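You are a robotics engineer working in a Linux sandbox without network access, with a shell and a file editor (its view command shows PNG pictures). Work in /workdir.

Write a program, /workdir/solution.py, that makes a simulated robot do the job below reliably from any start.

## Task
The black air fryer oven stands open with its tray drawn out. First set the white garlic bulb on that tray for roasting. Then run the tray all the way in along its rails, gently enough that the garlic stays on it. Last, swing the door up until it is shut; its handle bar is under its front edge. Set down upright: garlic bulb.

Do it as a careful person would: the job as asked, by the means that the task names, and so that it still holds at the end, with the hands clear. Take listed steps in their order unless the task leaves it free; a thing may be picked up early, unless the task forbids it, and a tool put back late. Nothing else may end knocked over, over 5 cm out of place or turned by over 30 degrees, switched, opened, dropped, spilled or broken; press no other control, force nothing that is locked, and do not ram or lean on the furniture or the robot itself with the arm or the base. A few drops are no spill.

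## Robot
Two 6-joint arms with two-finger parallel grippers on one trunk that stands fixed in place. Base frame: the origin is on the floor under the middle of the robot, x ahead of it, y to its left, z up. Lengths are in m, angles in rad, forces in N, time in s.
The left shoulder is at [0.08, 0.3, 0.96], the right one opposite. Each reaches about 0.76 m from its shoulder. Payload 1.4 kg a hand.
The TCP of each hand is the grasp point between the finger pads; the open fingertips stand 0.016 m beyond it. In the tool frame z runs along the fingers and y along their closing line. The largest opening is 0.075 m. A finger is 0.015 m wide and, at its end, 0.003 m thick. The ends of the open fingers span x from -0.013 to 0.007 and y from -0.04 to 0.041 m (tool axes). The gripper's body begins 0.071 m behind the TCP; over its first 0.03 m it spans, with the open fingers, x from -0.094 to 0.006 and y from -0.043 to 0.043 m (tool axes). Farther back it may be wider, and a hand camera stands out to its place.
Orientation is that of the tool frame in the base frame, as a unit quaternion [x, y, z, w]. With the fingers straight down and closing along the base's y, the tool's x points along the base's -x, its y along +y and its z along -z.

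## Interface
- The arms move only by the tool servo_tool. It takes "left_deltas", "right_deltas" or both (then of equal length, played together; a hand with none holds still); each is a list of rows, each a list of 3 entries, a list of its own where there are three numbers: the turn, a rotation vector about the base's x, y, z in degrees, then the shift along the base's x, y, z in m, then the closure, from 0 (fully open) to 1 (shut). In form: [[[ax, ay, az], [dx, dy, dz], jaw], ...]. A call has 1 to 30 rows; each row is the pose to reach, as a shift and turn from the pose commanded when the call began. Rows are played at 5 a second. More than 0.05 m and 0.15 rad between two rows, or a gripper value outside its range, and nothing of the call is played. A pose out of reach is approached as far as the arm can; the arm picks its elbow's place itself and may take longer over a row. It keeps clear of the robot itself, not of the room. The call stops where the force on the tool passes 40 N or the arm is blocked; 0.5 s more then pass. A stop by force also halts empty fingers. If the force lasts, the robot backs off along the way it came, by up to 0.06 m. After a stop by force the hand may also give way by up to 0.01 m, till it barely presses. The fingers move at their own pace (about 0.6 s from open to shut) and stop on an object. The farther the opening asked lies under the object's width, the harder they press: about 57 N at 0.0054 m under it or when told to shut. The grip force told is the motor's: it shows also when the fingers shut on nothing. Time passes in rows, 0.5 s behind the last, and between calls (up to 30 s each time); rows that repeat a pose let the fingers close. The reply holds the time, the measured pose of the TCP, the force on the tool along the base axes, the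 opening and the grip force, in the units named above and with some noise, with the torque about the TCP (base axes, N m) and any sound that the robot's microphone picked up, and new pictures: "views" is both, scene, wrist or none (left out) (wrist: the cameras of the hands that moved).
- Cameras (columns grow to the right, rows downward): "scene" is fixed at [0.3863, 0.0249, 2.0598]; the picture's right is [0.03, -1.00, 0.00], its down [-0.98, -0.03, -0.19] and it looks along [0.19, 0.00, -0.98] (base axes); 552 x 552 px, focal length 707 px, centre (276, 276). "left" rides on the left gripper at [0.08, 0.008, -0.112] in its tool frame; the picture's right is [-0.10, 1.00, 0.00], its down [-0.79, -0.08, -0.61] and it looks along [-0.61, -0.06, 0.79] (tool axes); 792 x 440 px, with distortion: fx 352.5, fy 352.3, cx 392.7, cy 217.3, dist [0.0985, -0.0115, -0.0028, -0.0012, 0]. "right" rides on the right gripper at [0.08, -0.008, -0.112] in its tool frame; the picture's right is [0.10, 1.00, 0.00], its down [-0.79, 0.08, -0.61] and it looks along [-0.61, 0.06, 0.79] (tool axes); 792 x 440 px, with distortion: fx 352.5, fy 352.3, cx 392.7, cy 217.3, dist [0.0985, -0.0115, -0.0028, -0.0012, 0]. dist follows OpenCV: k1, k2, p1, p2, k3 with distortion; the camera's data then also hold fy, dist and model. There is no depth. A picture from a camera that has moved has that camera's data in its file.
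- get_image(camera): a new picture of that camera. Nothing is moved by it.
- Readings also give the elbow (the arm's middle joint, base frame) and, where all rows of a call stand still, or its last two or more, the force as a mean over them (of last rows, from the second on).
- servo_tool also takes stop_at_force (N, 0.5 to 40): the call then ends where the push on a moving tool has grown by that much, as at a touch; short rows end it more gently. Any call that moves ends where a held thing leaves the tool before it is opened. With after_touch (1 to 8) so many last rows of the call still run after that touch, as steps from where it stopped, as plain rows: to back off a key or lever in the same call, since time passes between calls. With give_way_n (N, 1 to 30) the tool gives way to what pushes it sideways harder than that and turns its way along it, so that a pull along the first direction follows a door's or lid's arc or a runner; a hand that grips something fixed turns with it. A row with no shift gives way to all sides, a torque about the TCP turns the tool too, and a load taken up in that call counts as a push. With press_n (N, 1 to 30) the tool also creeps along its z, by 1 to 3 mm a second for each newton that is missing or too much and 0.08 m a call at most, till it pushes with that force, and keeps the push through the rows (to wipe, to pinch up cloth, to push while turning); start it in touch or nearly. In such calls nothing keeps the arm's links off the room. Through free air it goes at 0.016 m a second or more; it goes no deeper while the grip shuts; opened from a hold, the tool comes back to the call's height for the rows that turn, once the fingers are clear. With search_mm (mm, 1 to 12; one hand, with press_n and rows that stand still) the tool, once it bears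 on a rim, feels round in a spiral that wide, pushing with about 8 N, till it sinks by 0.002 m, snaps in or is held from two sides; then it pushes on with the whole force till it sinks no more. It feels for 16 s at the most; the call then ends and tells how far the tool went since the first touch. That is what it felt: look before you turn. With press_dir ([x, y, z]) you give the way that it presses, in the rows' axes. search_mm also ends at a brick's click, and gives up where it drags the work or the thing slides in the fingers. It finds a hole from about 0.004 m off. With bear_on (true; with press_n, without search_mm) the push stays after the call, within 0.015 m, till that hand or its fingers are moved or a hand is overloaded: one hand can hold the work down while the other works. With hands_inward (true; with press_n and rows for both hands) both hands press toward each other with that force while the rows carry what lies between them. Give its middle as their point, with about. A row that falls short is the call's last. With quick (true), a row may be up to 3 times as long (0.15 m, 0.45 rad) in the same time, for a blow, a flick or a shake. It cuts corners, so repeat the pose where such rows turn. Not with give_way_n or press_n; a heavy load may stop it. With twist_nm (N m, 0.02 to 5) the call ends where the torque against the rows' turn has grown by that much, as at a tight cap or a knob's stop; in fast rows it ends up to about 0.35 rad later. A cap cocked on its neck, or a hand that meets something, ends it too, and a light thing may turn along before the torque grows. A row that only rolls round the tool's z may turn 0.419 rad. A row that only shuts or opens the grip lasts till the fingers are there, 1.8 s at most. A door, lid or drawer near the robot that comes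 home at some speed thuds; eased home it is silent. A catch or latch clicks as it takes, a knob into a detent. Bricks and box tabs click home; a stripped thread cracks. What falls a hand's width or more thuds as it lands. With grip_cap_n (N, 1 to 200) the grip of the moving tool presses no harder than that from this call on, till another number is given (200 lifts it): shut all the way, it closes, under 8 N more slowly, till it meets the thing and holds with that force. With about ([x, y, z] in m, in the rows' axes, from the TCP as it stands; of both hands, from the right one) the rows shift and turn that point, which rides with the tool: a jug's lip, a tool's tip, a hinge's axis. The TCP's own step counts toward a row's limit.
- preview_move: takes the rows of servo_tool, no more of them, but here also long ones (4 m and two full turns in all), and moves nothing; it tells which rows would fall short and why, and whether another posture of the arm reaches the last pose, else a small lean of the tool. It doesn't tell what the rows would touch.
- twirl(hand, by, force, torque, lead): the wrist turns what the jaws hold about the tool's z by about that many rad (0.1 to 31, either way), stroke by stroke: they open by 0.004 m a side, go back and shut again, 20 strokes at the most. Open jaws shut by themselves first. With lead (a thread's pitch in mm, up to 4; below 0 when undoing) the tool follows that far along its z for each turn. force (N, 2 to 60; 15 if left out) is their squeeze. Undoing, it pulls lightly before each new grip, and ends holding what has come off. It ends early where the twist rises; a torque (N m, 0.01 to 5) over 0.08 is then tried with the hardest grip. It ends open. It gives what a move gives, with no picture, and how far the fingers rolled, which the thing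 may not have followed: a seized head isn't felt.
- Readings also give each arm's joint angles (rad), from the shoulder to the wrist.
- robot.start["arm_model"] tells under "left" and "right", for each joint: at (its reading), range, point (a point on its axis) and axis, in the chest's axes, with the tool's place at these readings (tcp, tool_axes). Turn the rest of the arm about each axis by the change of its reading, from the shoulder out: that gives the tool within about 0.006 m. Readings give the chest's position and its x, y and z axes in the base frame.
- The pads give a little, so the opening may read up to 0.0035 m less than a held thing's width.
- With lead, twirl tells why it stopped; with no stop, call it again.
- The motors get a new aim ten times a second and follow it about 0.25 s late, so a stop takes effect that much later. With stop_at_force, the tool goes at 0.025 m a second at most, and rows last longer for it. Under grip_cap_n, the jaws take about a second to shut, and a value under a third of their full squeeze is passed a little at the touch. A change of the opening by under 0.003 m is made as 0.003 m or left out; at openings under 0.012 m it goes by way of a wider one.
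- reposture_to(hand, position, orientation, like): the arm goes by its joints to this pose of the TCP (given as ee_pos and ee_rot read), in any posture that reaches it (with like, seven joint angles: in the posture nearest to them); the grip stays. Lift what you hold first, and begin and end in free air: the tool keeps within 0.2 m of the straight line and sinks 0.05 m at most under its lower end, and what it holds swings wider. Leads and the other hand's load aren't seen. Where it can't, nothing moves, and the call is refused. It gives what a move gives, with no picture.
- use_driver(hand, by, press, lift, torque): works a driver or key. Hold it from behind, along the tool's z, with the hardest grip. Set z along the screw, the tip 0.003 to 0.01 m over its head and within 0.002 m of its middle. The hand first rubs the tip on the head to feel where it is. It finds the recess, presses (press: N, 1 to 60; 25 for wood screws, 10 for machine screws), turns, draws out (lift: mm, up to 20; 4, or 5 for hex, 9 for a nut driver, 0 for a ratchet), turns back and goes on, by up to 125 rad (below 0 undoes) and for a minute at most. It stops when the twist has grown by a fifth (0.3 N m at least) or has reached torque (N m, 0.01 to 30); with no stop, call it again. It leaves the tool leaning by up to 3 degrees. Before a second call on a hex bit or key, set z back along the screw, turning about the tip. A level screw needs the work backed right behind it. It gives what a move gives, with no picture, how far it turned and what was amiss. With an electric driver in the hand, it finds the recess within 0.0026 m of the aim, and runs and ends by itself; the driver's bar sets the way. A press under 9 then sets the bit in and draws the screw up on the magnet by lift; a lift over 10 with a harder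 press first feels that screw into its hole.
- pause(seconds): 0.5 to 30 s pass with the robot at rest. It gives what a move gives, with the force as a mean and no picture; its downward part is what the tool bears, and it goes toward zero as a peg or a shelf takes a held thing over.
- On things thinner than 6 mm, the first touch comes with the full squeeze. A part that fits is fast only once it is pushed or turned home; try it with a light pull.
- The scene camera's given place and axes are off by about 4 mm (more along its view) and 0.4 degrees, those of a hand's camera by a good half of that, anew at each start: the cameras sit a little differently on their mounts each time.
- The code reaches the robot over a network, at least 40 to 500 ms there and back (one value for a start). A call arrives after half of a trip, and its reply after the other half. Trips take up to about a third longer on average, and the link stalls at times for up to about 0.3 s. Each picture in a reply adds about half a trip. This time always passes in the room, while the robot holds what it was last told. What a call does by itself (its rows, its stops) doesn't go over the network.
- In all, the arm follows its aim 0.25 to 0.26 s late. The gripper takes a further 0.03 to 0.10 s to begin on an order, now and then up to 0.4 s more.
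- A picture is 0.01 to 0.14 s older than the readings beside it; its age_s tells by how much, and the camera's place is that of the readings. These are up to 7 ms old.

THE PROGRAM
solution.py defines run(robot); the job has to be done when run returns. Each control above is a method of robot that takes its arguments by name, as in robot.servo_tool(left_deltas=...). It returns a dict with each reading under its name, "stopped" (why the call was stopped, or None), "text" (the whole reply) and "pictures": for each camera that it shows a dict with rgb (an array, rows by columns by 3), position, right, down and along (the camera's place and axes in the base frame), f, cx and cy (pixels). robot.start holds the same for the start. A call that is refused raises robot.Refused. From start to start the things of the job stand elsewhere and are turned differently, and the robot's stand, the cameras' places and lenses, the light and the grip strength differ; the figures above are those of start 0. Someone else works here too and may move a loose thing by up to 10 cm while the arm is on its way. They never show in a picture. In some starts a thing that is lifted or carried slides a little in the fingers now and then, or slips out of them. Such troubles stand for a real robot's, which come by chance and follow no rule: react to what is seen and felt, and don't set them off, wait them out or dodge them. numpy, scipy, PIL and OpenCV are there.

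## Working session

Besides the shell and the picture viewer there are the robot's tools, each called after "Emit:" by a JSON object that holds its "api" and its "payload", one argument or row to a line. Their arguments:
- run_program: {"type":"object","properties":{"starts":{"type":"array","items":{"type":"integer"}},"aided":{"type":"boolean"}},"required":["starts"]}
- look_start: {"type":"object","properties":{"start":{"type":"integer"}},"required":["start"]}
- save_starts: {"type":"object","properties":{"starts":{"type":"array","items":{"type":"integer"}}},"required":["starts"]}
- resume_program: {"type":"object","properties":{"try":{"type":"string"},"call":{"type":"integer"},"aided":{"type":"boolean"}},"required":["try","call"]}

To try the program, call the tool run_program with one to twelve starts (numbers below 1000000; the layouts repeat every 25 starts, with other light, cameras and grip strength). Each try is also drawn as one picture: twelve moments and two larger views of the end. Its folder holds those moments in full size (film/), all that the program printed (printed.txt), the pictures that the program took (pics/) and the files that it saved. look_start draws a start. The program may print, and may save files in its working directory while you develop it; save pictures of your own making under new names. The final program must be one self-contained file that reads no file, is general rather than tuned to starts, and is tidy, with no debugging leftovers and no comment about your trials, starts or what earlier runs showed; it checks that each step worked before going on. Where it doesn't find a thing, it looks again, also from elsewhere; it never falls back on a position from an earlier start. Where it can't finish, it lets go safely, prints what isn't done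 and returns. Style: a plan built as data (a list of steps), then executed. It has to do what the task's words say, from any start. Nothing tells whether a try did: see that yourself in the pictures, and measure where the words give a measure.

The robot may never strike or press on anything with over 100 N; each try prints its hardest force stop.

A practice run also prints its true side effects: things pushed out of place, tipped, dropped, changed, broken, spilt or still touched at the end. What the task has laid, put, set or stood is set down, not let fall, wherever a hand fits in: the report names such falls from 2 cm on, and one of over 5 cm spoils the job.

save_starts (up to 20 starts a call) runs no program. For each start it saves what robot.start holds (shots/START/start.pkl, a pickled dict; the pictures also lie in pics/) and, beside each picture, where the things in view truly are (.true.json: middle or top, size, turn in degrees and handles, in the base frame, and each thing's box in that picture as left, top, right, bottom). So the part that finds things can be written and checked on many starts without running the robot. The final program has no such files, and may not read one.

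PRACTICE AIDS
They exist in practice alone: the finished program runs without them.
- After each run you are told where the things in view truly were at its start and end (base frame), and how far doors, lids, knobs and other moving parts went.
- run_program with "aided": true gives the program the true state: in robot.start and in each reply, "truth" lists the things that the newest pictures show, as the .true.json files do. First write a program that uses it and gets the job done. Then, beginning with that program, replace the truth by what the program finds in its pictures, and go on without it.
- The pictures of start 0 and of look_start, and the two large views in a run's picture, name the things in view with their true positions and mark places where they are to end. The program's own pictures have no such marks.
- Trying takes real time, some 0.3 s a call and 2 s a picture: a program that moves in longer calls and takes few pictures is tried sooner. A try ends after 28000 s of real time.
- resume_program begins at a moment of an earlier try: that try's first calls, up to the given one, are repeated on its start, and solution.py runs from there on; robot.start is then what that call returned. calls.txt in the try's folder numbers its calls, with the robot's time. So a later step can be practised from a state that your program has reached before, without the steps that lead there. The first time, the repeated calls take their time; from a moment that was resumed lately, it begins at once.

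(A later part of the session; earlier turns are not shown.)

```bash
cd /workdir/dev; wc -l *.py; cat p1_base.py p2_vision.py
```

```text
    8 build.py
    8 c1.py
   27 c2.py
   10 c3.py
    9 c4.py
   17 c5.py
   10 c6.py
   36 c7.py
   10 crop.py
   48 dbg.py
   16 e1.py
   24 e2.py
   65 e3.py
   72 e4.py
   32 kin.py
    6 lay.py
    7 lg.py
   18 lg2.py
   17 lg3.py
   29 lib0.py
   14 mont.py
  149 p1_base.py
  330 p2_vision.py
  153 p3_hand.py
  165 p4_plan.py
  273 p5_steps.py
   17 t1.py
   25 t2.py
   37 t3.py
    7 t4.py
   24 t5.py
   25 t6.py
   30 tv.py
   39 vis0.py
 1757 total
"""Set the garlic on the air fryer's tray, run the tray in and shut the door.

The scene camera gives the layout. The hands are read several degrees and
millimetres off, so before each fine move a hand's own camera corrects it: its
turn from the kitchen's straight edges, its place from the outline of the oven
or of the garlic.
"""
from collections import namedtuple
from dataclasses import dataclass, field
from itertools import product

import cv2
import numpy as np
from scipy import ndimage
from scipy.optimize import least_squares, minimize
from scipy.spatial.transform import Rotation

X, Y, Z = np.eye(3)

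# Sizes of the things (m). Oven axes: from the counter under the middle of the
# hinge, x into the oven, y to the left, z up.
COUNTER_Z, COUNTER_EDGE, COUNTER_END = 0.914, -0.299, -0.56
HINGE_Z = 0.020
DOOR_OPEN = np.radians(81.8)
DOOR_LENGTH, DOOR_HALF_WIDTH = 0.254, 0.174
DOOR_INNER, DOOR_OUTER = -0.003, 0.008
WINDOW_TOP, WINDOW_HALF_WIDTH = 0.224, 0.144
BAR_ALONG, BAR_OUT, BAR_HALF_LENGTH, BAR_RADIUS = 0.2363, 0.043, 0.0995, 0.0065
TRAY_FRONT, TRAY_DEPTH, TRAY_HALF_WIDTH, TRAY_TRAVEL = -0.148, 0.243, 0.1525, 0.17
TRAY_BOTTOM, TRAY_FLOOR, TRAY_RIM = 0.076, 0.079, 0.094
OVEN_DEPTH, OVEN_HALF_WIDTH, OVEN_HEIGHT = 0.33, 0.182, 0.39
GARLIC_RINGS = np.array([[0.012, 0.0], [0.025, 0.013], [0.024, 0.028],
                         [0.0065, 0.044], [0.003, 0.057]])
GARLIC_WAIST = 0.021
GARLIC_RESTS = np.array([0, 45, 90, 123])  # the tilts at which its facets let it lie

FULL_OPENING = 0.075
GRIP_FORCE = 20
CAMERA = np.array([0.08, 0.0, -0.112])

# The edges of a finger that its camera sees, in tool axes, y from the pad's face.
FINGER_LINES = ([[0.0037, 0.0047, 0.018], [0.0037, 0.0076, -0.002], [0.0037, 0.019, -0.032],
                 [0.0037, 0.026, -0.049], [0.0037, 0.025, -0.058]],
                [[-0.0113, 0.0, 0.01], [-0.0382, 0.0, -0.03]])


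Pose = namedtuple("Pose", "position axes")
Bulb = namedtuple("Bulb", "waist axis match", defaults=(Z, 0.0))


class Trouble(Exception):
    """A step that cannot be completed."""


def unit(v):
    return v / np.linalg.norm(v, axis=-1, keepdims=True)


def dot(a, b):
    return (a * b).sum(-1)


def turn(vector):
    return Rotation.from_rotvec(vector).as_matrix()


def turn_vector(matrix):
    return Rotation.from_matrix(matrix).as_rotvec()


def grid(*axes):
    return np.stack(np.meshgrid(*axes, indexing="ij"), -1).reshape(-1, len(axes))


def span(limit, step):
    return step * np.arange(-round(limit / step), round(limit / step) + 1)


def heading(v):
    return np.degrees(np.arctan2(v[1], v[0]))


def attitude(yaw, pitch, roll=0.0):
    """Tool axes for fingers that point along yaw and down by pitch (degrees)."""
    angles = np.stack(np.broadcast_arrays(yaw, pitch, roll), -1)
    return Rotation.from_euler("ZYX", angles, degrees=True).as_matrix() @ np.array([-Z, Y, X]).T


def tilt_of(axis):
    return np.degrees(np.arccos(np.clip(axis[..., 2], -1, 1)))


def waist_height(tilt):
    """How high the middle of a garlic's waist lies when it rests tilted so (degrees)."""
    radii, heights = GARLIC_RINGS.T
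    return max(radii * np.sin(np.radians(tilt)) - (heights - GARLIC_WAIST) * np.cos(np.radians(tilt)))


def finger_shape(side, opening):
    """Corners of one finger, in tool axes."""
    return np.array([[x, side * (opening / 2 + t), z]
                     for z, back, thickness in ((0.016, 0.005, 0.004), (0.0, 0.018, 0.007), (-0.05, 0.052, 0.026),
                                                (-0.068, 0.052, 0.025))
                     for x in (0.005, -back) for t in (0.0, thickness)])


@dataclass
class Oven:
    origin: np.ndarray
    yaw: float = 0.0
    door: float = DOOR_OPEN
    tray_in: float = 0.0

    @property
    def axes(self):
        return turn(self.yaw * Z)

    def world(self, points):
        return self.origin + np.asarray(points, float) @ self.axes.T

    def local(self, points):
        return (np.asarray(points, float) - self.origin) @ self.axes

    def on_door(self, along, y, out, angle=None):
        """The point so far up the door from its hinge and out from its plane."""
        angle = self.door if angle is None else angle
        s, c = np.sin(angle), np.cos(angle)
        return self.world([-along * s - out * c, y, HINGE_Z + along * c - out * s])

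    def on_tray(self, back, y, z):
        """The point so far behind the tray's front rim."""
        return self.world([TRAY_FRONT + self.tray_in + back, y, z])

    def floor_at(self, point):
        """The height of what lies under a point: the tray, the open door or the counter."""
        x, y, _ = self.local(point)
        if 0 < x - TRAY_FRONT - self.tray_in < TRAY_DEPTH and abs(y) < TRAY_HALF_WIDTH:
            return COUNTER_Z + TRAY_FLOOR
        if -DOOR_LENGTH < x < 0 and abs(y) < DOOR_HALF_WIDTH:
            return self.on_door(-x, y, DOOR_INNER)[2]
        return COUNTER_Z

    def resting(self, eye, seen):
        """Where on a line of sight the waist of a garlic rests."""
        points = (eye + (seen - eye) * (COUNTER_Z + GARLIC_WAIST + height - eye[2]) / (seen[2] - eye[2])
                  for height in np.linspace(TRAY_FLOOR, 0, 80))
        return next(point for point in points if point[2] - GARLIC_WAIST < self.floor_at(point) + 1e-4)


# ---------------------------------------------------------------- pictures

def sample(image, pixels):
    return ndimage.map_coordinates(image, [pixels[..., 1], pixels[..., 0]], order=1)


def gradient(image, blur):
    return [ndimage.gaussian_filter(image, blur, order=order) * blur for order in ((0, 1), (1, 0))]


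def whiteness(rgb):
    """High on the garlic; low on the yellow stone and on everything dark."""
    return rgb[..., 2] - 0.55 * rgb[..., 1]


def yellowness(rgb):
    return np.log((rgb[..., 1] + 8) / (rgb[..., 2] + 8))


def redness(rgb):
    return np.log((rgb[..., 0] + 8) / (rgb[..., 1] + 8))


class View:
    """A picture with its camera."""

    def __init__(self, picture):
        self.rgb = np.asarray(picture["rgb"], np.float32)
        self.grey = np.log(self.rgb.mean(2) + 20)
        self.eye = np.array(picture["position"], float)
        axes = np.array([picture[key] for key in ("right", "down", "along")]).T
        self.axes = Rotation.from_matrix(axes).as_matrix()
        self.focal = np.array([picture["f"], picture.get("fy", picture["f"])])
        self.centre = np.array([picture["cx"], picture["cy"]])
        self.lens = np.array(picture.get("dist", np.zeros(5)), float)
        self.free = np.ones(self.grey.shape, np.float32)

    def project(self, points):
        local = (np.asarray(points) - self.eye) @ self.axes
        depth = np.maximum(local[..., 2], 1e-3)
        x, y = local[..., 0] / depth, local[..., 1] / depth
        r = np.minimum(x * x + y * y, 3.0)
        k1, k2, p1, p2, k3 = self.lens
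        gain = 1 + r * (k1 + r * (k2 + r * k3))
        bent = [x * gain + 2 * p1 * x * y + p2 * (r + 2 * x * x),
                y * gain + 2 * p2 * x * y + p1 * (r + 2 * y * y)]
        return np.stack(bent, -1) * self.focal + self.centre

    def rays(self, pixels):
        flat = (np.reshape(pixels, (-1, 1, 2)) - self.centre) / self.focal
        flat = cv2.undistortPoints(flat, np.eye(3), self.lens).reshape(-1, 2)
        return unit(np.c_[flat, np.ones(len(flat))]) @ self.axes.T

    def hide(self, points, margin=9):
        """Leave the convex outline of these points out of all fits."""
        pixels = np.clip(self.project(points), -5000, 5000).astype(np.int32)
        outline = cv2.convexHull(pixels)
        cv2.fillConvexPoly(self.free, outline, 0.0)
        cv2.polylines(self.free, [outline], True, 0.0, 2 * margin)

    def move(self, rotation, about, shift):
        self.axes = rotation @ self.axes
        self.eye = about + rotation @ (self.eye - about) + shift


class Plan:
    """The scene picture redrawn from straight above, true to scale at one height."""
    STEP = 0.002

    def __init__(self, view, height):
        self.xs = np.arange(0.3, 1.05, self.STEP)
        self.ys = np.arange(-0.7, 0.65, self.STEP)
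        self.points = grid(self.xs, self.ys, [height]).reshape(len(self.xs), -1, 3)
        pixels = view.project(self.points).astype(np.float32)
        self.rgb = cv2.remap(view.rgb, pixels, None, cv2.INTER_LINEAR, borderMode=cv2.BORDER_REPLICATE)
        self.seen = sample(view.free, pixels) > 0.5


def edge_pieces(view, edges):
    """Straight edges (end, end, weight) cut into the pieces that the picture shows, six points each."""
    points, tangents, weights = [], [], []
    for a, b, weight in edges:
        pieces = max(1, round(np.linalg.norm(b - a) / 0.03))
        for piece in a + (np.arange(6 * pieces) + 0.5).reshape(-1, 6, 1) / (6 * pieces) * (b - a):
            pixels = view.project(piece)
            if sample(view.free, pixels).min() > 0.5:
                points.append(piece)
                tangents.append(unit(view.project(piece + 1e-3 * unit(b - a)) - pixels))
                weights.append(weight / pieces)
    return np.array(points), np.array(tangents), np.array(weights)


def align_edges(view, edges, reach, step):
    """The shift, within reach, that lays the edges on the picture, and how well they then match."""
    points, tangents, weights = edge_pieces(view, edges)
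    shift, limits = np.zeros(3), np.asarray(reach, float)
    if len(points) < 4:
        return shift, 0.0
    pixels_per_metre = view.focal[0] / np.linalg.norm(points - view.eye, axis=-1).mean()
    for _ in range(3):
        du, dv = (slope * view.free for slope in gradient(view.grey, max(1.0, 0.7 * step * pixels_per_metre)))
        shifts = shift + grid(*[span(limit, step) for limit in limits])
        pixels = view.project(points + shifts[:, None, None])
        across = sample(du, pixels) * tangents[..., 1] - sample(dv, pixels) * tangents[..., 0]
        match = np.abs((across / (np.abs(across) + 0.06)).mean(2)) @ weights / weights.sum()
        best = np.argmax(match - 0.03 * (shifts ** 2).sum(1) / np.max(reach) ** 2)
        shift, limits, step = shifts[best], 1.6 * step * (limits > 0), 0.4 * step
    return shift, match[best]


def finger_edges(opening):
    """The edges of both fingers that their own camera sees, in tool axes."""
    edges = []
    for side in (-1, 1):
        for line in FINGER_LINES:
            points = (np.array(line) + opening / 2 * Y) * [1, side, 1]
            edges += [(a, b, 1.0) for a, b in zip(points, points[1:])]
    return edges


def tube_edges(a, b, radius, eye, weight):
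    side = radius * unit(np.cross(b - a, a - eye))
    return [(a + side, b + side, weight), (a - side, b - side, weight)]


def handle_edges(oven, eye):
    ends = (-BAR_HALF_LENGTH, BAR_HALF_LENGTH)
    edges = tube_edges(*(oven.on_door(BAR_ALONG, 0.85 * y, BAR_OUT) for y in ends), BAR_RADIUS, eye, 2.0)
    for y in ends:
        post = (oven.on_door(BAR_ALONG, y, out) for out in (DOOR_OUTER + 0.006, BAR_OUT - 0.008))
        edges += tube_edges(*post, BAR_RADIUS, eye, 1.0)
    return edges


def door_end_edges(oven, eye):
    corners = [oven.on_door(DOOR_LENGTH, side * DOOR_HALF_WIDTH, out)
               for side, out in ((-1, DOOR_INNER), (1, DOOR_INNER), (1, DOOR_OUTER), (-1, DOOR_OUTER))]
    return [(corners[i - 1], corners[i], weight) for i, weight in enumerate((0.5, 1.5, 0.5, 1.5))]


def tray_front_edges(oven, eye):
    corners = [oven.on_tray(0.005, side * TRAY_HALF_WIDTH, z)
               for side, z in ((-1, TRAY_RIM), (1, TRAY_RIM), (1, TRAY_BOTTOM), (-1, TRAY_BOTTOM))]
    return [(corners[i - 1], corners[i], weight) for i, weight in enumerate((0.5, 1.0, 0.5, 1.0))]


def door_plan_edges(oven):
    """The edges of the open door and of its window that show from above."""
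    def at(along, y):
        return oven.on_door(along, y, DOOR_INNER)
    edges = []
    for top, half in ((DOOR_LENGTH, DOOR_HALF_WIDTH), (WINDOW_TOP, WINDOW_HALF_WIDTH)):
        edges.append((at(top, -half), at(top, half), 2.0))
        edges += [(at(0.15, y), at(top, y), 1.0) for y in (-half, half)]
    return edges


def find_oven(view):
    """The open oven in the scene picture, or None."""
    plan = Plan(view, COUNTER_Z + 0.055)
    red = ndimage.uniform_filter(plan.rgb[..., 0], 3)
    dark = np.clip(0.65 - red / np.percentile(red[plan.seen], 75), -0.3, 0.3)
    dark = (dark * plan.seen)[::2, ::2].astype(np.float32)
    offsets = grid(span(0.3, 2 * plan.STEP), span(0.3, 2 * plan.STEP), [0.0])
    side = round(np.sqrt(len(offsets)))
    candidates = []
    for yaw in np.radians(span(24, 3)):
        x, y, _ = (offsets @ turn(yaw * Z)).T
        x, y = x + DOOR_LENGTH * np.sin(DOOR_OPEN), np.abs(y) - DOOR_HALF_WIDTH
        depth = np.minimum(x, -y)
        kernel = (np.sign(depth) * (np.abs(depth) < 0.028) * (x < 0.2)).reshape(side, side)
        match = cv2.filter2D(dark, -1, kernel.astype(np.float32), borderType=cv2.BORDER_CONSTANT)
        x, y, _ = plan.points[::2, ::2][np.unravel_index(match.argmax(), match.shape)]
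        candidates.append((match.max(), yaw, np.array([x, y, COUNTER_Z])))
    _, rough_yaw, origin = max(candidates, key=lambda c: c[0])
    front = Oven(origin, rough_yaw).world(-0.22 * X)
    best, best_match = None, 0.2
    for yaw in rough_yaw + np.radians(span(4, 0.5)):
        oven = Oven(front + 0.22 * turn(yaw * Z) @ X, yaw)
        shift, match = align_edges(view, door_plan_edges(oven), (0.016, 0.016, 0), 0.002)
        if match > best_match:
            best, best_match = Oven(oven.origin + shift, yaw), match
    return best


def room_tilt(view, room, guess, doubt):
    """The turn that lays the picture's straight lines along the room's axes."""
    grey = (255 * (view.rgb.mean(2) / 255) ** 0.7).astype(np.uint8)
    lines = cv2.createLineSegmentDetector().detect(grey)[0]
    if lines is None:
        return guess
    a, b = lines.reshape(-1, 2, 2).astype(float).transpose(1, 0, 2)
    length = np.linalg.norm(b - a, axis=1)
    keep = (length > 22) & (sample(view.free, (3 * a + b) / 4) * sample(view.free, (a + 3 * b) / 4) > 0.5)
    if keep.sum() < 6:
        return guess
    normals = unit(np.cross(view.rays(a[keep]), view.rays(b[keep])))
    weight = np.minimum(length[keep], 100) / 50

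    def misfit(vectors):
        return np.abs(normals @ np.swapaxes(turn(vectors), -1, -2) @ room).min(-1)

    offsets = grid(*[span(2.5 * doubt, doubt / 3)] * 3)
    votes = np.exp(-(misfit(guess + offsets) / 0.015) ** 2) @ weight
    best = guess + offsets[np.argmax(votes - 0.5 * (offsets ** 2).sum(1) / doubt ** 2)]
    for width in (0.02, 0.01):
        def residuals(v):
            return np.r_[np.sqrt(weight) * np.tanh(misfit(v) / width), 0.5 * (v - guess) / doubt]
        best = least_squares(residuals, best).x
    return best


def garlic_outline(view, waist, axis):
    """Points along the garlic's outline in the picture, with their outward normals."""
    u = unit(np.cross(axis, [0.3, 0.9, 0.1]))
    angles = np.linspace(0, 2 * np.pi, 24, endpoint=False)
    circle = np.outer(np.cos(angles), u) + np.outer(np.sin(angles), np.cross(axis, u))
    radii, heights = GARLIC_RINGS.T[:, :, None, None]
    rings = view.project(waist + radii * circle + (heights - GARLIC_WAIST) * axis).astype(np.float32)
    body, stem = (cv2.convexHull(part.reshape(-1, 2)).reshape(-1, 2) for part in (rings[:4], rings[3:]))
    spacing = cv2.arcLength(body, True) / 70
    points, normals = [], []
    for hull, other in ((body, stem), (stem, body)):
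        sides = np.roll(hull, -1, 0) - hull
        ends = np.cumsum(np.linalg.norm(sides, axis=1))
        walked = np.arange(spacing / 2, ends[-1], spacing)
        index = np.searchsorted(ends, walked)
        along = unit(sides[index])
        on_hull = hull[index] + sides[index] - along * (ends[index] - walked)[:, None]
        outward = along[:, ::-1] * [1, -1]
        outer = [cv2.pointPolygonTest(other, tuple(p), False) < 0 for p in (on_hull + outward).tolist()]
        points.append(on_hull[outer])
        normals.append(outward[outer])
    return np.concatenate(points), np.concatenate(normals)


def outline_matcher(view, blur):
    """Rates outlines by how much paler than stone, or lighter than shade, they are inside."""
    hidden = ndimage.binary_dilation(ndimage.uniform_filter(redness(view.rgb), 3) > 0.8, iterations=4)
    slopes = [gradient(image, blur) for image in (yellowness(view.rgb), -np.log(view.rgb[..., 2] + 10))]

    def match(points, normals):
        yellower, darker = (sample(du, points) * normals[:, 0] + sample(dv, points) * normals[:, 1]
                            for du, dv in slopes)
        step = np.maximum(yellower, 0.2 * darker - 0.01 * blur) * (1 - sample(hidden.view(np.uint8), points))
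        return (step / (np.abs(step) + 0.035)).mean(-1)
    return match


def place_outlines(view, near, reach, axes):
    """For each way that the garlic might lie, about where near a place it best fits the picture."""
    matcher = outline_matcher(view, 2.5)
    distance = np.linalg.norm(near - view.eye)
    middle = view.project(near)
    slides = grid(*[span(reach / distance * view.focal[0], 3.0)] * 2)
    scales = np.exp(span(min(reach / distance, 0.2), 0.05))
    bulbs = []
    for axis in axes:
        points, normals = garlic_outline(view, near, axis)
        match = np.array([matcher(middle + scale * (points[::2] - middle) + slides[:, None], normals[::2])
                          for scale in scales])
        scale, slide = np.unravel_index(match.argmax(), match.shape)
        waist = view.eye + view.rays(middle + slides[slide])[0] * distance / scales[scale]
        bulbs.append(Bulb(waist, axis, match.max()))
    return bulbs


def polish(view, bulbs):
    """These poses of the garlic, each shifted till its outline fits best."""
    matcher = outline_matcher(view, 1.5)
    polished = []
    for bulb in bulbs:
        result = minimize(lambda shift: -matcher(*garlic_outline(view, bulb.waist + 0.002 * shift, bulb.axis)),
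                          np.zeros(3), method="Nelder-Mead",
                          options={"initial_simplex": np.eye(4, 3), "xatol": 0.1, "fatol": 2e-3, "maxfev": 80})
        polished.append(Bulb(bulb.waist + 0.002 * result.x, bulb.axis, -result.fun))
    return polished


def fit_garlic(view, expected, reach):
    """The garlic in a picture, within reach of where it is expected."""
    return polish(view, place_outlines(view, expected.waist, reach, [expected.axis]))[0]


def fit_lie(views, near, reach):
    """How the garlic lies, from pictures taken from different sides."""
    tilts, ways = np.radians(grid(GARLIC_RESTS[1:], np.arange(0, 360, 15))).T
    axes = np.vstack([Z, np.c_[np.sin(tilts) * np.cos(ways), np.sin(tilts) * np.sin(ways), np.cos(tilts)]])
    rough = [place_outlines(view, near, reach, axes) for view in views]
    ranked = np.argsort([-sum(bulb.match for bulb in bulbs) for bulbs in zip(*rough)])
    fits = [polish(view, [bulbs[i] for i in {0, *ranked[:12]}]) for view, bulbs in zip(views, rough)]
    lies = [Bulb(np.mean([bulb.waist for bulb in bulbs], 0), bulbs[0].axis, np.mean([bulb.match for bulb in bulbs]))
            for bulbs in zip(*fits)]
    note('lies', [(int(tilt_of(b.axis).round()), int(heading(b.axis).round()), round(float(b.match), 3)) for b in sorted(lies, key=lambda b: -b.match)[:7] + lies[:1]])  #dbg
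    return max(lies, key=lambda bulb: bulb.match + 0.015 * (bulb.axis[2] == 1))


def find_garlic(view, oven):
    """The garlic, seen from above on the oven or on the counter to its right, or None."""
    plan = Plan(view, COUNTER_Z + GARLIC_WAIST)
    offsets = grid(span(0.04, plan.STEP), span(0.04, plan.STEP))
    radius, angle = np.hypot(*offsets.T), np.arctan2(*offsets.T)
    side = round(np.sqrt(len(offsets)))

    def mean(image, where):
        return cv2.filter2D(image, -1, (where / where.sum()).reshape(side, side).astype(np.float32))

    white, yellow = whiteness(plan.rgb), yellowness(plan.rgb)
    contrasts = []
    for direction in np.radians(np.arange(0, 360, 45)):
        sector = np.cos(angle - direction) > np.cos(np.pi / 8)
        contrasts.append(mean(white, sector & (radius > 0.006) & (radius < 0.022))
                         - mean(white, sector & (radius > 0.03) & (radius < 0.04)))
    pale = np.clip((np.percentile(yellow[plan.seen], 75) - mean(yellow, radius < 0.02)) / 0.15, 0, 1)
    x, y, _ = np.moveaxis(oven.local(plan.points), -1, 0)
    allowed = plan.seen & (y < DOOR_HALF_WIDTH) & (x > -0.32) & ((x < 0.1) | (y < -0.25))
    match = np.sort(contrasts, 0)[1:5].mean(0) / np.percentile(plan.rgb[plan.seen][:, 1], 75) * pale * allowed
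    if match.max() < 0.12:
        return None
    rough = plan.points[np.unravel_index(match.argmax(), match.shape)]
    found = fit_garlic(view, Bulb(oven.resting(view.eye, rough)), 0.01)
    return found._replace(waist=oven.resting(view.eye, found.waist))


def find_berries(view):
    """Where red fruit lies on the counter."""
    plan = Plan(view, COUNTER_Z + 0.018)
    red = ndimage.binary_opening((redness(plan.rgb) > 0.9) & plan.seen, iterations=3)
    labels, count = ndimage.label(red)
    return [plan.points[labels == label].mean(0) for label in range(1, count + 1)]
```

```bash
cd /workdir/dev; cat p3_hand.py p4_plan.py
```

```text
# ---------------------------------------------------------------- hands

def block(low, high, count):
    return grid(*[np.linspace(*limits, n) for *limits, n in zip(low, high, count)])


def hand_shape(opening):
    """Points on the fingers, the gripper's body, the camera and the wrist, in tool axes."""
    fingers = np.concatenate([finger_shape(side, opening).reshape(4, 4, 3) for side in (-1, 1)], 1)
    return np.concatenate([fingers.reshape(-1, 3), (fingers[1] + fingers[2]) / 2,
                           block((-0.094, -0.043, -0.1), (0.006, 0.043, -0.071), (3, 4, 2)),
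                           block((0.03, 0, -0.115), (0.06, 0, -0.115), (2, 1, 1)),
                           block((0.08, -0.02, -0.126), (0.106, 0.02, -0.108), (2, 3, 2)),
                           block((-0.085, -0.04, -0.26), (0.0, 0.04, -0.13), (2, 3, 5))])


class Hand:
    """One arm, moved in the scene camera's frame with the errors of its readings taken out."""
    WRIST = np.array([-0.044, 0.0, -0.166])
    WRIST_LINK = 0.074

    def __init__(self, robot, name):
        self.robot, self.name, self.reply = robot, name, robot.start
        self.aim = self.reading
        self.closure = 0.0
        self.tilt, self.offset, self.doubt = np.zeros(3), np.zeros(3), np.radians(3.5)
        joints = np.array(robot.start["arm_model"][name]["point"]) + robot.start["chest position"]
        self.column = np.r_[joints[0, :2], joints[1, 2]]
        self.shoulder_out = np.linalg.norm(joints[1] - self.column)
        self.length = np.linalg.norm(joints[3] - joints[1]) + np.linalg.norm(joints[4] - joints[3])
        view = View(robot.start["pictures"][name])
        view.move(self.aim.axes.T, self.aim.position, -self.aim.position)
        self.mount = -align_edges(view, finger_edges(self.opening), (0.007, 0.007, 0.009), 0.001)[0]

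    @property
    def reading(self):
        return Pose(np.array(self.reply[f"{self.name}_ee_pos"]),
                    Rotation.from_quat(self.reply[f"{self.name}_ee_rot"]).as_matrix())

    @property
    def position(self):
        return self.reading.position + self.offset

    @property
    def axes(self):
        return turn(self.tilt) @ self.reading.axes

    @property
    def lag(self):
        return self.aim.position - self.reading.position

    @property
    def opening(self):
        return self.reply[f"{self.name}_gripper_width"]

    def as_read(self, position, axes):
        return Pose(position - self.offset, turn(-self.tilt) @ axes)

    def spare_reach(self, position, axes):
        """How much farther the arm could stretch at these commands, and whether the wrist bends so far."""
        wrist = position + axes @ self.WRIST - self.column
        outward = unit(wrist * [1, 1, 0])
        side, fingers = np.cross(Z, outward), axes[..., 2]
        link = unit(fingers - side * dot(side, fingers)[..., None])
        arm = wrist - self.WRIST_LINK * link - self.shoulder_out * outward
        stretch = np.linalg.norm(arm, axis=-1)
        forearm = np.arcsin(arm[..., 2] / stretch) - np.arccos(np.minimum(stretch / self.length, 1))
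        bend = np.degrees(np.arctan2(link[..., 2], dot(link, outward)) - forearm)
        supple = ((-95 < bend) & (bend < 66) & (np.abs(dot(side, fingers)) < 0.95)
                  & (dot(axes[..., 0], np.cross(side, link)) > -0.33))
        return self.length - stretch, supple

    def within_reach(self, aim):
        lack = max(0.004 - self.spare_reach(*aim)[0], 0)
        return Pose(aim.position - 1.05 * lack * unit((aim.position - self.column) * [1, 1, 0]), aim.axes)

    def play(self, aims, **options):
        """Command these poses, one a row. True if the arm got through them."""
        for first in range(0, len(aims), 30):
            part = [self.within_reach(aim) for aim in aims[first:first + 30]]
            rows = [[np.degrees(turn_vector(aim.axes @ self.aim.axes.T)).tolist(),
                     (aim.position - self.aim.position).tolist(), self.closure] for aim in part]
            self.reply = self.robot.servo_tool(**{f"{self.name}_deltas": rows}, **options)
            self.aim = part[-1]
            if self.reply["stopped"] or "out of reach" in self.reply["text"]:
                self.aim = self.reading
                return False
        return True

    def path(self, goals, speed):
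        aims, start = [], self.aim
        for goal in goals:
            shift, twist = goal.position - start.position, turn_vector(goal.axes @ start.axes.T)
            rows = int(np.ceil(max(np.linalg.norm(shift) / (0.2 * speed), np.linalg.norm(twist) / 0.12, 1)))
            aims += [Pose(start.position + part * shift, turn(part * twist) @ start.axes)
                     for part in np.arange(1, rows + 1) / rows]
            start = goal
        return aims

    def go(self, *poses, speed=0.15, **options):
        """Move through poses in straight lines."""
        return self.play(self.path([self.as_read(*pose) for pose in poses], speed), **options)

    def nudge(self, shift, twist=np.zeros(3), speed=0.05, **options):
        """Move on from the commanded pose, keeping the lead that overcomes the joints' friction."""
        goal = Pose(self.aim.position + shift, turn(twist) @ self.aim.axes)
        return self.play(self.path([goal], speed), **options)

    def ease(self, position, axes, within=0.003):
        """Bring the tool itself, which trails its command, to a pose close by.

        It closes in from one side, since the joints stick when they have to turn back.
        """
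        for _ in range(4):
            shift, twist = position - self.position, turn_vector(axes @ self.axes.T)
            distance = np.linalg.norm(shift)
            if distance < within or np.linalg.norm(self.lag) > 0.02:
                break
            if distance > 0.015:
                self.nudge(shift * (1 - 0.007 / distance), twist)
            else:
                self.nudge(shift, twist * (np.linalg.norm(twist) > 0.06))

    def grip(self, opening, force=GRIP_FORCE, rows=3):
        """Move the fingers, evenly over some rows."""
        for closure in np.linspace(self.closure, 1 - opening / FULL_OPENING, rows + 1)[1:]:
            self.closure = float(closure)
            self.play([self.aim], grip_cap_n=force)

    def hide_in(self, view):
        """Leave the whole arm out of the scene picture's fits."""
        shape = self.position + hand_shape(self.opening) @ self.axes.T
        for part in (shape[:40], shape[40:64], shape[64:78], shape[78:]):
            view.hide(part, 4)
        wrist = self.position + self.axes @ self.WRIST
        view.hide(np.concatenate([end + block([-0.04] * 3, [0.04] * 3, [2] * 3)
                                  for end in (wrist, self.reply[f"{self.name}_elbow"])]), 4)

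    def look(self, room=None):
        """A picture by the hand's camera. Given the room's axes, it corrects the hand's turn."""
        self.play([self.aim], views="wrist")
        position, axes = self.reading
        view = View(self.reply["pictures"][self.name])
        view.move(np.eye(3), position, axes @ self.mount)
        for part in (finger_shape(-1, self.opening), finger_shape(1, self.opening),
                     block((-0.09, -0.05, -0.1), (0.006, 0.05, -0.062), (2, 2, 2))):
            view.hide(position + part @ axes.T, 5)
        if room is not None:
            self.tilt, self.doubt = room_tilt(view, room, self.tilt, self.doubt), np.radians(2)
        view.move(turn(self.tilt), position, self.offset)
        return view


# ---------------------------------------------------------------- planning

PITCHES = np.r_[0:24:4.0, 24:46:2.0, 46:90:4.0]
# Where the garlic's waist may lie in the hand. The shallower holds let the camera
# clear the counter with a flatter hand, which reaches farther.
HOLDS = np.array([[-0.002, 0, 0.005], [0.003, 0, 0.008], [0.006, 0, 0.011]])
AMPLE, SCANT = 0.014, 0.006

Spot = namedtuple("Spot", "floor price")
Carry = namedtuple("Carry", "merit room hand hold pick_axes goal put_axes")


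def box_distance(coordinates, low, high):
    beyond = [np.maximum(a - values, values - b) for values, a, b in zip(coordinates, low, high)]
    return np.sqrt(sum(np.maximum(part, 0) ** 2 for part in beyond)) + np.minimum(np.maximum.reduce(beyond), 0)


def standoff(axes):
    """From a grasp back to the place where the hand waits and looks."""
    fingers = axes[..., 2]
    return -0.1 * unit(np.concatenate([fingers[..., :2], np.minimum(fingers[..., 2:], -0.6)], -1))


def merit_of(room):
    return room + 3 * np.minimum(room - SCANT, 0)


def tilt_price(tilt):
    """What it costs to let the garlic go at a tilt: the farther from upright and from a facet, the more."""
    return np.min([0.01 * steps + 2.5e-4 * np.abs(tilt - rest) + 0.05 * (np.abs(tilt - rest) > 17)
                   for steps, rest in enumerate(GARLIC_RESTS)], 0)


@dataclass
class Kitchen:
    """What has been seen, and the room that it leaves for a hand."""
    oven: Oven = None
    garlic: Bulb = None
    berries: list = field(default_factory=list)

    def clearance(self, points):
        """How far points are from the things around; floors may be passed more closely."""
        oven = self.oven
        x, y, z = np.ascontiguousarray(np.moveaxis(oven.local(points), -1, 0), np.float32)
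        both_sides = (x, np.abs(y), z)
        sin, cos = float(np.sin(oven.door)), float(np.cos(oven.door))
        by_door = ((z - HINGE_Z) * cos - x * sin, np.abs(y), (HINGE_Z - z) * sin - x * cos)
        front = TRAY_FRONT + oven.tray_in
        back, side = front + TRAY_DEPTH, TRAY_HALF_WIDTH
        distances = [
            box_distance((x, z), (COUNTER_EDGE, -9), (9, 0)) + 0.006,
            box_distance(both_sides, (front, -9, 0.03), (back, side, TRAY_FLOOR)) + 0.006,
            box_distance(both_sides, (front, -9, 0.03), (front + 0.01, side, TRAY_RIM)),
            box_distance(both_sides, (front, side - 0.01, 0.03), (back, side, TRAY_RIM)),
            box_distance(by_door, (0, -9, DOOR_INNER), (DOOR_LENGTH, DOOR_HALF_WIDTH, DOOR_OUTER + 0.008)),
            box_distance(by_door, (0, -9, 0), (DOOR_LENGTH, BAR_HALF_LENGTH + 0.01, 0.06)),
            box_distance(both_sides, (0, -9, -9), (OVEN_DEPTH, OVEN_HALF_WIDTH, OVEN_HEIGHT)),
            y - COUNTER_END]
        distances += [np.sqrt((x - a) ** 2 + (y - b) ** 2 + (z - c) ** 2) - 0.024
                      for a, b, c in map(oven.local, self.berries)]
        return np.minimum.reduce(distances)

    def room(self, hand, position, axes):
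        """The least of the clearance and the spare reach on the way into these grasps, up to AMPLE."""
        spare, supple = hand.spare_reach(*hand.as_read(position, axes))
        room = np.where(supple, np.minimum(0.7 * spare, AMPLE), -0.1)
        for part in (0, 0.25, 0.5):
            open_ = room > -0.01
            points = ((position + part * standoff(axes))[open_][:, None]
                      + hand_shape(FULL_OPENING) @ np.swapaxes(axes[open_], -1, -2))
            room[open_] = np.minimum(room[open_], self.clearance(points).min(-1, initial=AMPLE))
        return room

    def grasps(self, hand, waist, yaws, holds=HOLDS, pitches=PITCHES):
        """The room for each hold, pitch and yaw off the arm's heading, and the tool's axes for the last two."""
        angles = grid(pitches, heading(waist - hand.column) + yaws)
        axes = attitude(angles[:, 1], angles[:, 0]).reshape(len(pitches), len(yaws), 3, 3)
        return np.array([self.room(hand, waist - axes @ hold, axes) for hold in holds]) - 3e-5 * np.abs(yaws), axes

    def tray_spots(self):
        return [Spot(self.oven.on_tray(back, y, TRAY_FLOOR), 0.03 * np.hypot(back - 0.1, 0.5 * y))
                for back, y in product((0.052, 0.065, 0.08, 0.095), span(0.1, 0.05))]

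    def counter_spots(self, hand, pitches):
        """The free places beside the door that this hand takes the garlic from best, at these pitches."""
        around = 0.035 * turn(np.outer(np.radians(np.arange(0, 360, 30)), Z)) @ X + 0.035 * Z
        spots = []
        for x, y in grid(COUNTER_EDGE + np.arange(0.07, 0.16, 0.02), np.arange(-0.45, -0.24, 0.02)):
            floor = self.oven.world([x, y, 0])
            if self.clearance(floor + around).min() > 0.02:
                room = self.grasps(hand, floor + GARLIC_WAIST * Z, span(36, 12), HOLDS[:1], pitches)[0].max(-1).mean()
                spots.append(Spot(floor, AMPLE - room + 0.03 * (COUNTER_EDGE + 0.15 - x)))
        spots.sort(key=lambda spot: spot.price)
        return [Spot(floor, price - spots[0].price) for floor, price in spots[:8]]

    def best_carry(self, hand, spots, may_lean=True):
        """The grasp and the spot that leave the most room and the garlic most nearly upright."""
        garlic = self.garlic
        room, axes = self.grasps(hand, garlic.waist, span(112, 8))
        puts = [self.grasps(hand, spot.floor + GARLIC_WAIST * Z, span(36, 9)) for spot in spots]
        put_room = np.array([put[0] for put in puts])
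        put_merit = merit_of(put_room) - np.reshape([spot.price for spot in spots], (-1, 1, 1, 1))

        held = garlic.axis @ axes
        tilt = np.degrees(np.arccos(np.clip(held @ (Z @ attitude(0, PITCHES)).T, -1, 1)))
        price = tilt_price(tilt) + (tilt > 10) * (not may_lean) + 0.012 * held[..., 1:2] ** 2
        price += 3e-5 * np.abs(PITCHES - 42)[:, None, None]
        merit = (merit_of(room)[..., None] + put_merit.max((0, 3))[:, None, None] - AMPLE - price
                 - 0.003 * np.arange(len(HOLDS))[:, None, None, None])
        hold, pitch, yaw, put_pitch = best = np.unravel_index(merit.argmax(), merit.shape)
        spot, put_yaw = np.unravel_index(put_merit[:, hold, put_pitch].argmax(), (len(spots), put_merit.shape[-1]))
        put_axes = puts[spot][1][put_pitch, put_yaw]
        goal = Bulb(spots[spot].floor + waist_height(tilt[best[1:]]) * Z, put_axes @ held[pitch, yaw])
        return Carry(merit[best], min(room[best[:3]], put_room[spot, hold, put_pitch, put_yaw]),
                     hand, HOLDS[hold], axes[pitch, yaw], goal, put_axes)

    def next_carry(self, hands, left, right):
        """Onto the tray if that can be done at once. Else to a spot on the counter: an upright garlic
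        for the left hand to take over, a tipped one for the right hand to turn further."""
        def best(spots, may_lean):
            return max((self.best_carry(hand, spots, may_lean) for hand in hands), key=lambda carry: carry.merit)

        direct = best(self.tray_spots(), False)
        if direct.merit > SCANT:
            return direct
        upright = tilt_of(self.garlic.axis) < 20
        spots = self.counter_spots(left, np.array([34.0, 40.0])) if upright else self.counter_spots(right, np.array([8.0, 74.0]))
        if not spots or upright and min(np.linalg.norm(spot.floor[:2] - self.garlic.waist[:2]) for spot in spots[:2]) < 0.02:
            return direct
        return max(direct, best(spots, True), key=lambda carry: carry.merit)

    def lookouts(self, hand):
        """Two poses from which the hand's camera sees the garlic from well apart, and how far apart."""
        waist = self.garlic.waist
        yaws = heading(waist - hand.column) + span(72, 8)
        axes = attitude(yaws, 45)
        positions = waist + 0.06 * Z - 0.11 * attitude(yaws, 0)[..., 2]
        shape = positions[:, None] + hand_shape(FULL_OPENING) @ np.swapaxes(axes, -1, -2)
        sight_lines = np.linspace(waist, positions + axes @ CAMERA, 12)[3:]
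        spare, supple = hand.spare_reach(*hand.as_read(positions, axes))
        usable = np.flatnonzero(supple & (spare > 0.01) & (self.clearance(shape).min(1) > 0.02)
                                & (self.clearance(sight_lines).min(0) > 0.015))
        pairs = [(-abs(abs(yaws[a] - yaws[b]) - 72) - 0.1 * abs(a + b + 1 - len(yaws)), a, b) for a, b in product(usable, usable) if a <= b]
        if not pairs:
            return -np.inf, []
        merit, *pair = max(pairs)
        return merit, [Pose(positions[i], axes[i]) for i in pair]

    def way(self, hand, start, goal, margin, waist=None):
        """Poses from start to goal, lifted as far as the things on the way need."""
        parts = np.linspace(0, 1, 9)[:, None]
        yaws, pitches = np.array([[heading(np.cross(pose.axes[:, 1], Z)), np.degrees(np.arctan2(-pose.axes[2, 2], -pose.axes[2, 0]))] for pose in (start, goal)]).T
        axes = attitude(np.linspace(*yaws, len(parts)), np.linspace(*pitches, len(parts)))
        positions = start.position + parts * (goal.position - start.position)
        shape = hand_shape(hand.opening)
        if waist is not None:
            shape = np.concatenate([shape, waist + 0.025 * unit(grid(*[[-1, 0.01, 1]] * 3))])
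        shape = shape @ np.swapaxes(axes, -1, -2)
        rises = np.arange(0, 0.13, 0.005)
        gaps = np.array([self.clearance((positions + rise * Z)[:, None] + shape).min(1) for rise in rises])
        rise = rises[(np.minimum(gaps, margin) - 0.01 * rises[:, None]).argmax(0)]
        heights = positions[:, 2] + rise
        needed = ndimage.maximum_filter(np.where(rise > 0, heights, 0), 5 if waist is not None else 3)
        positions[:, 2] = np.maximum(heights, needed)
        return list(map(Pose, positions, axes))
```

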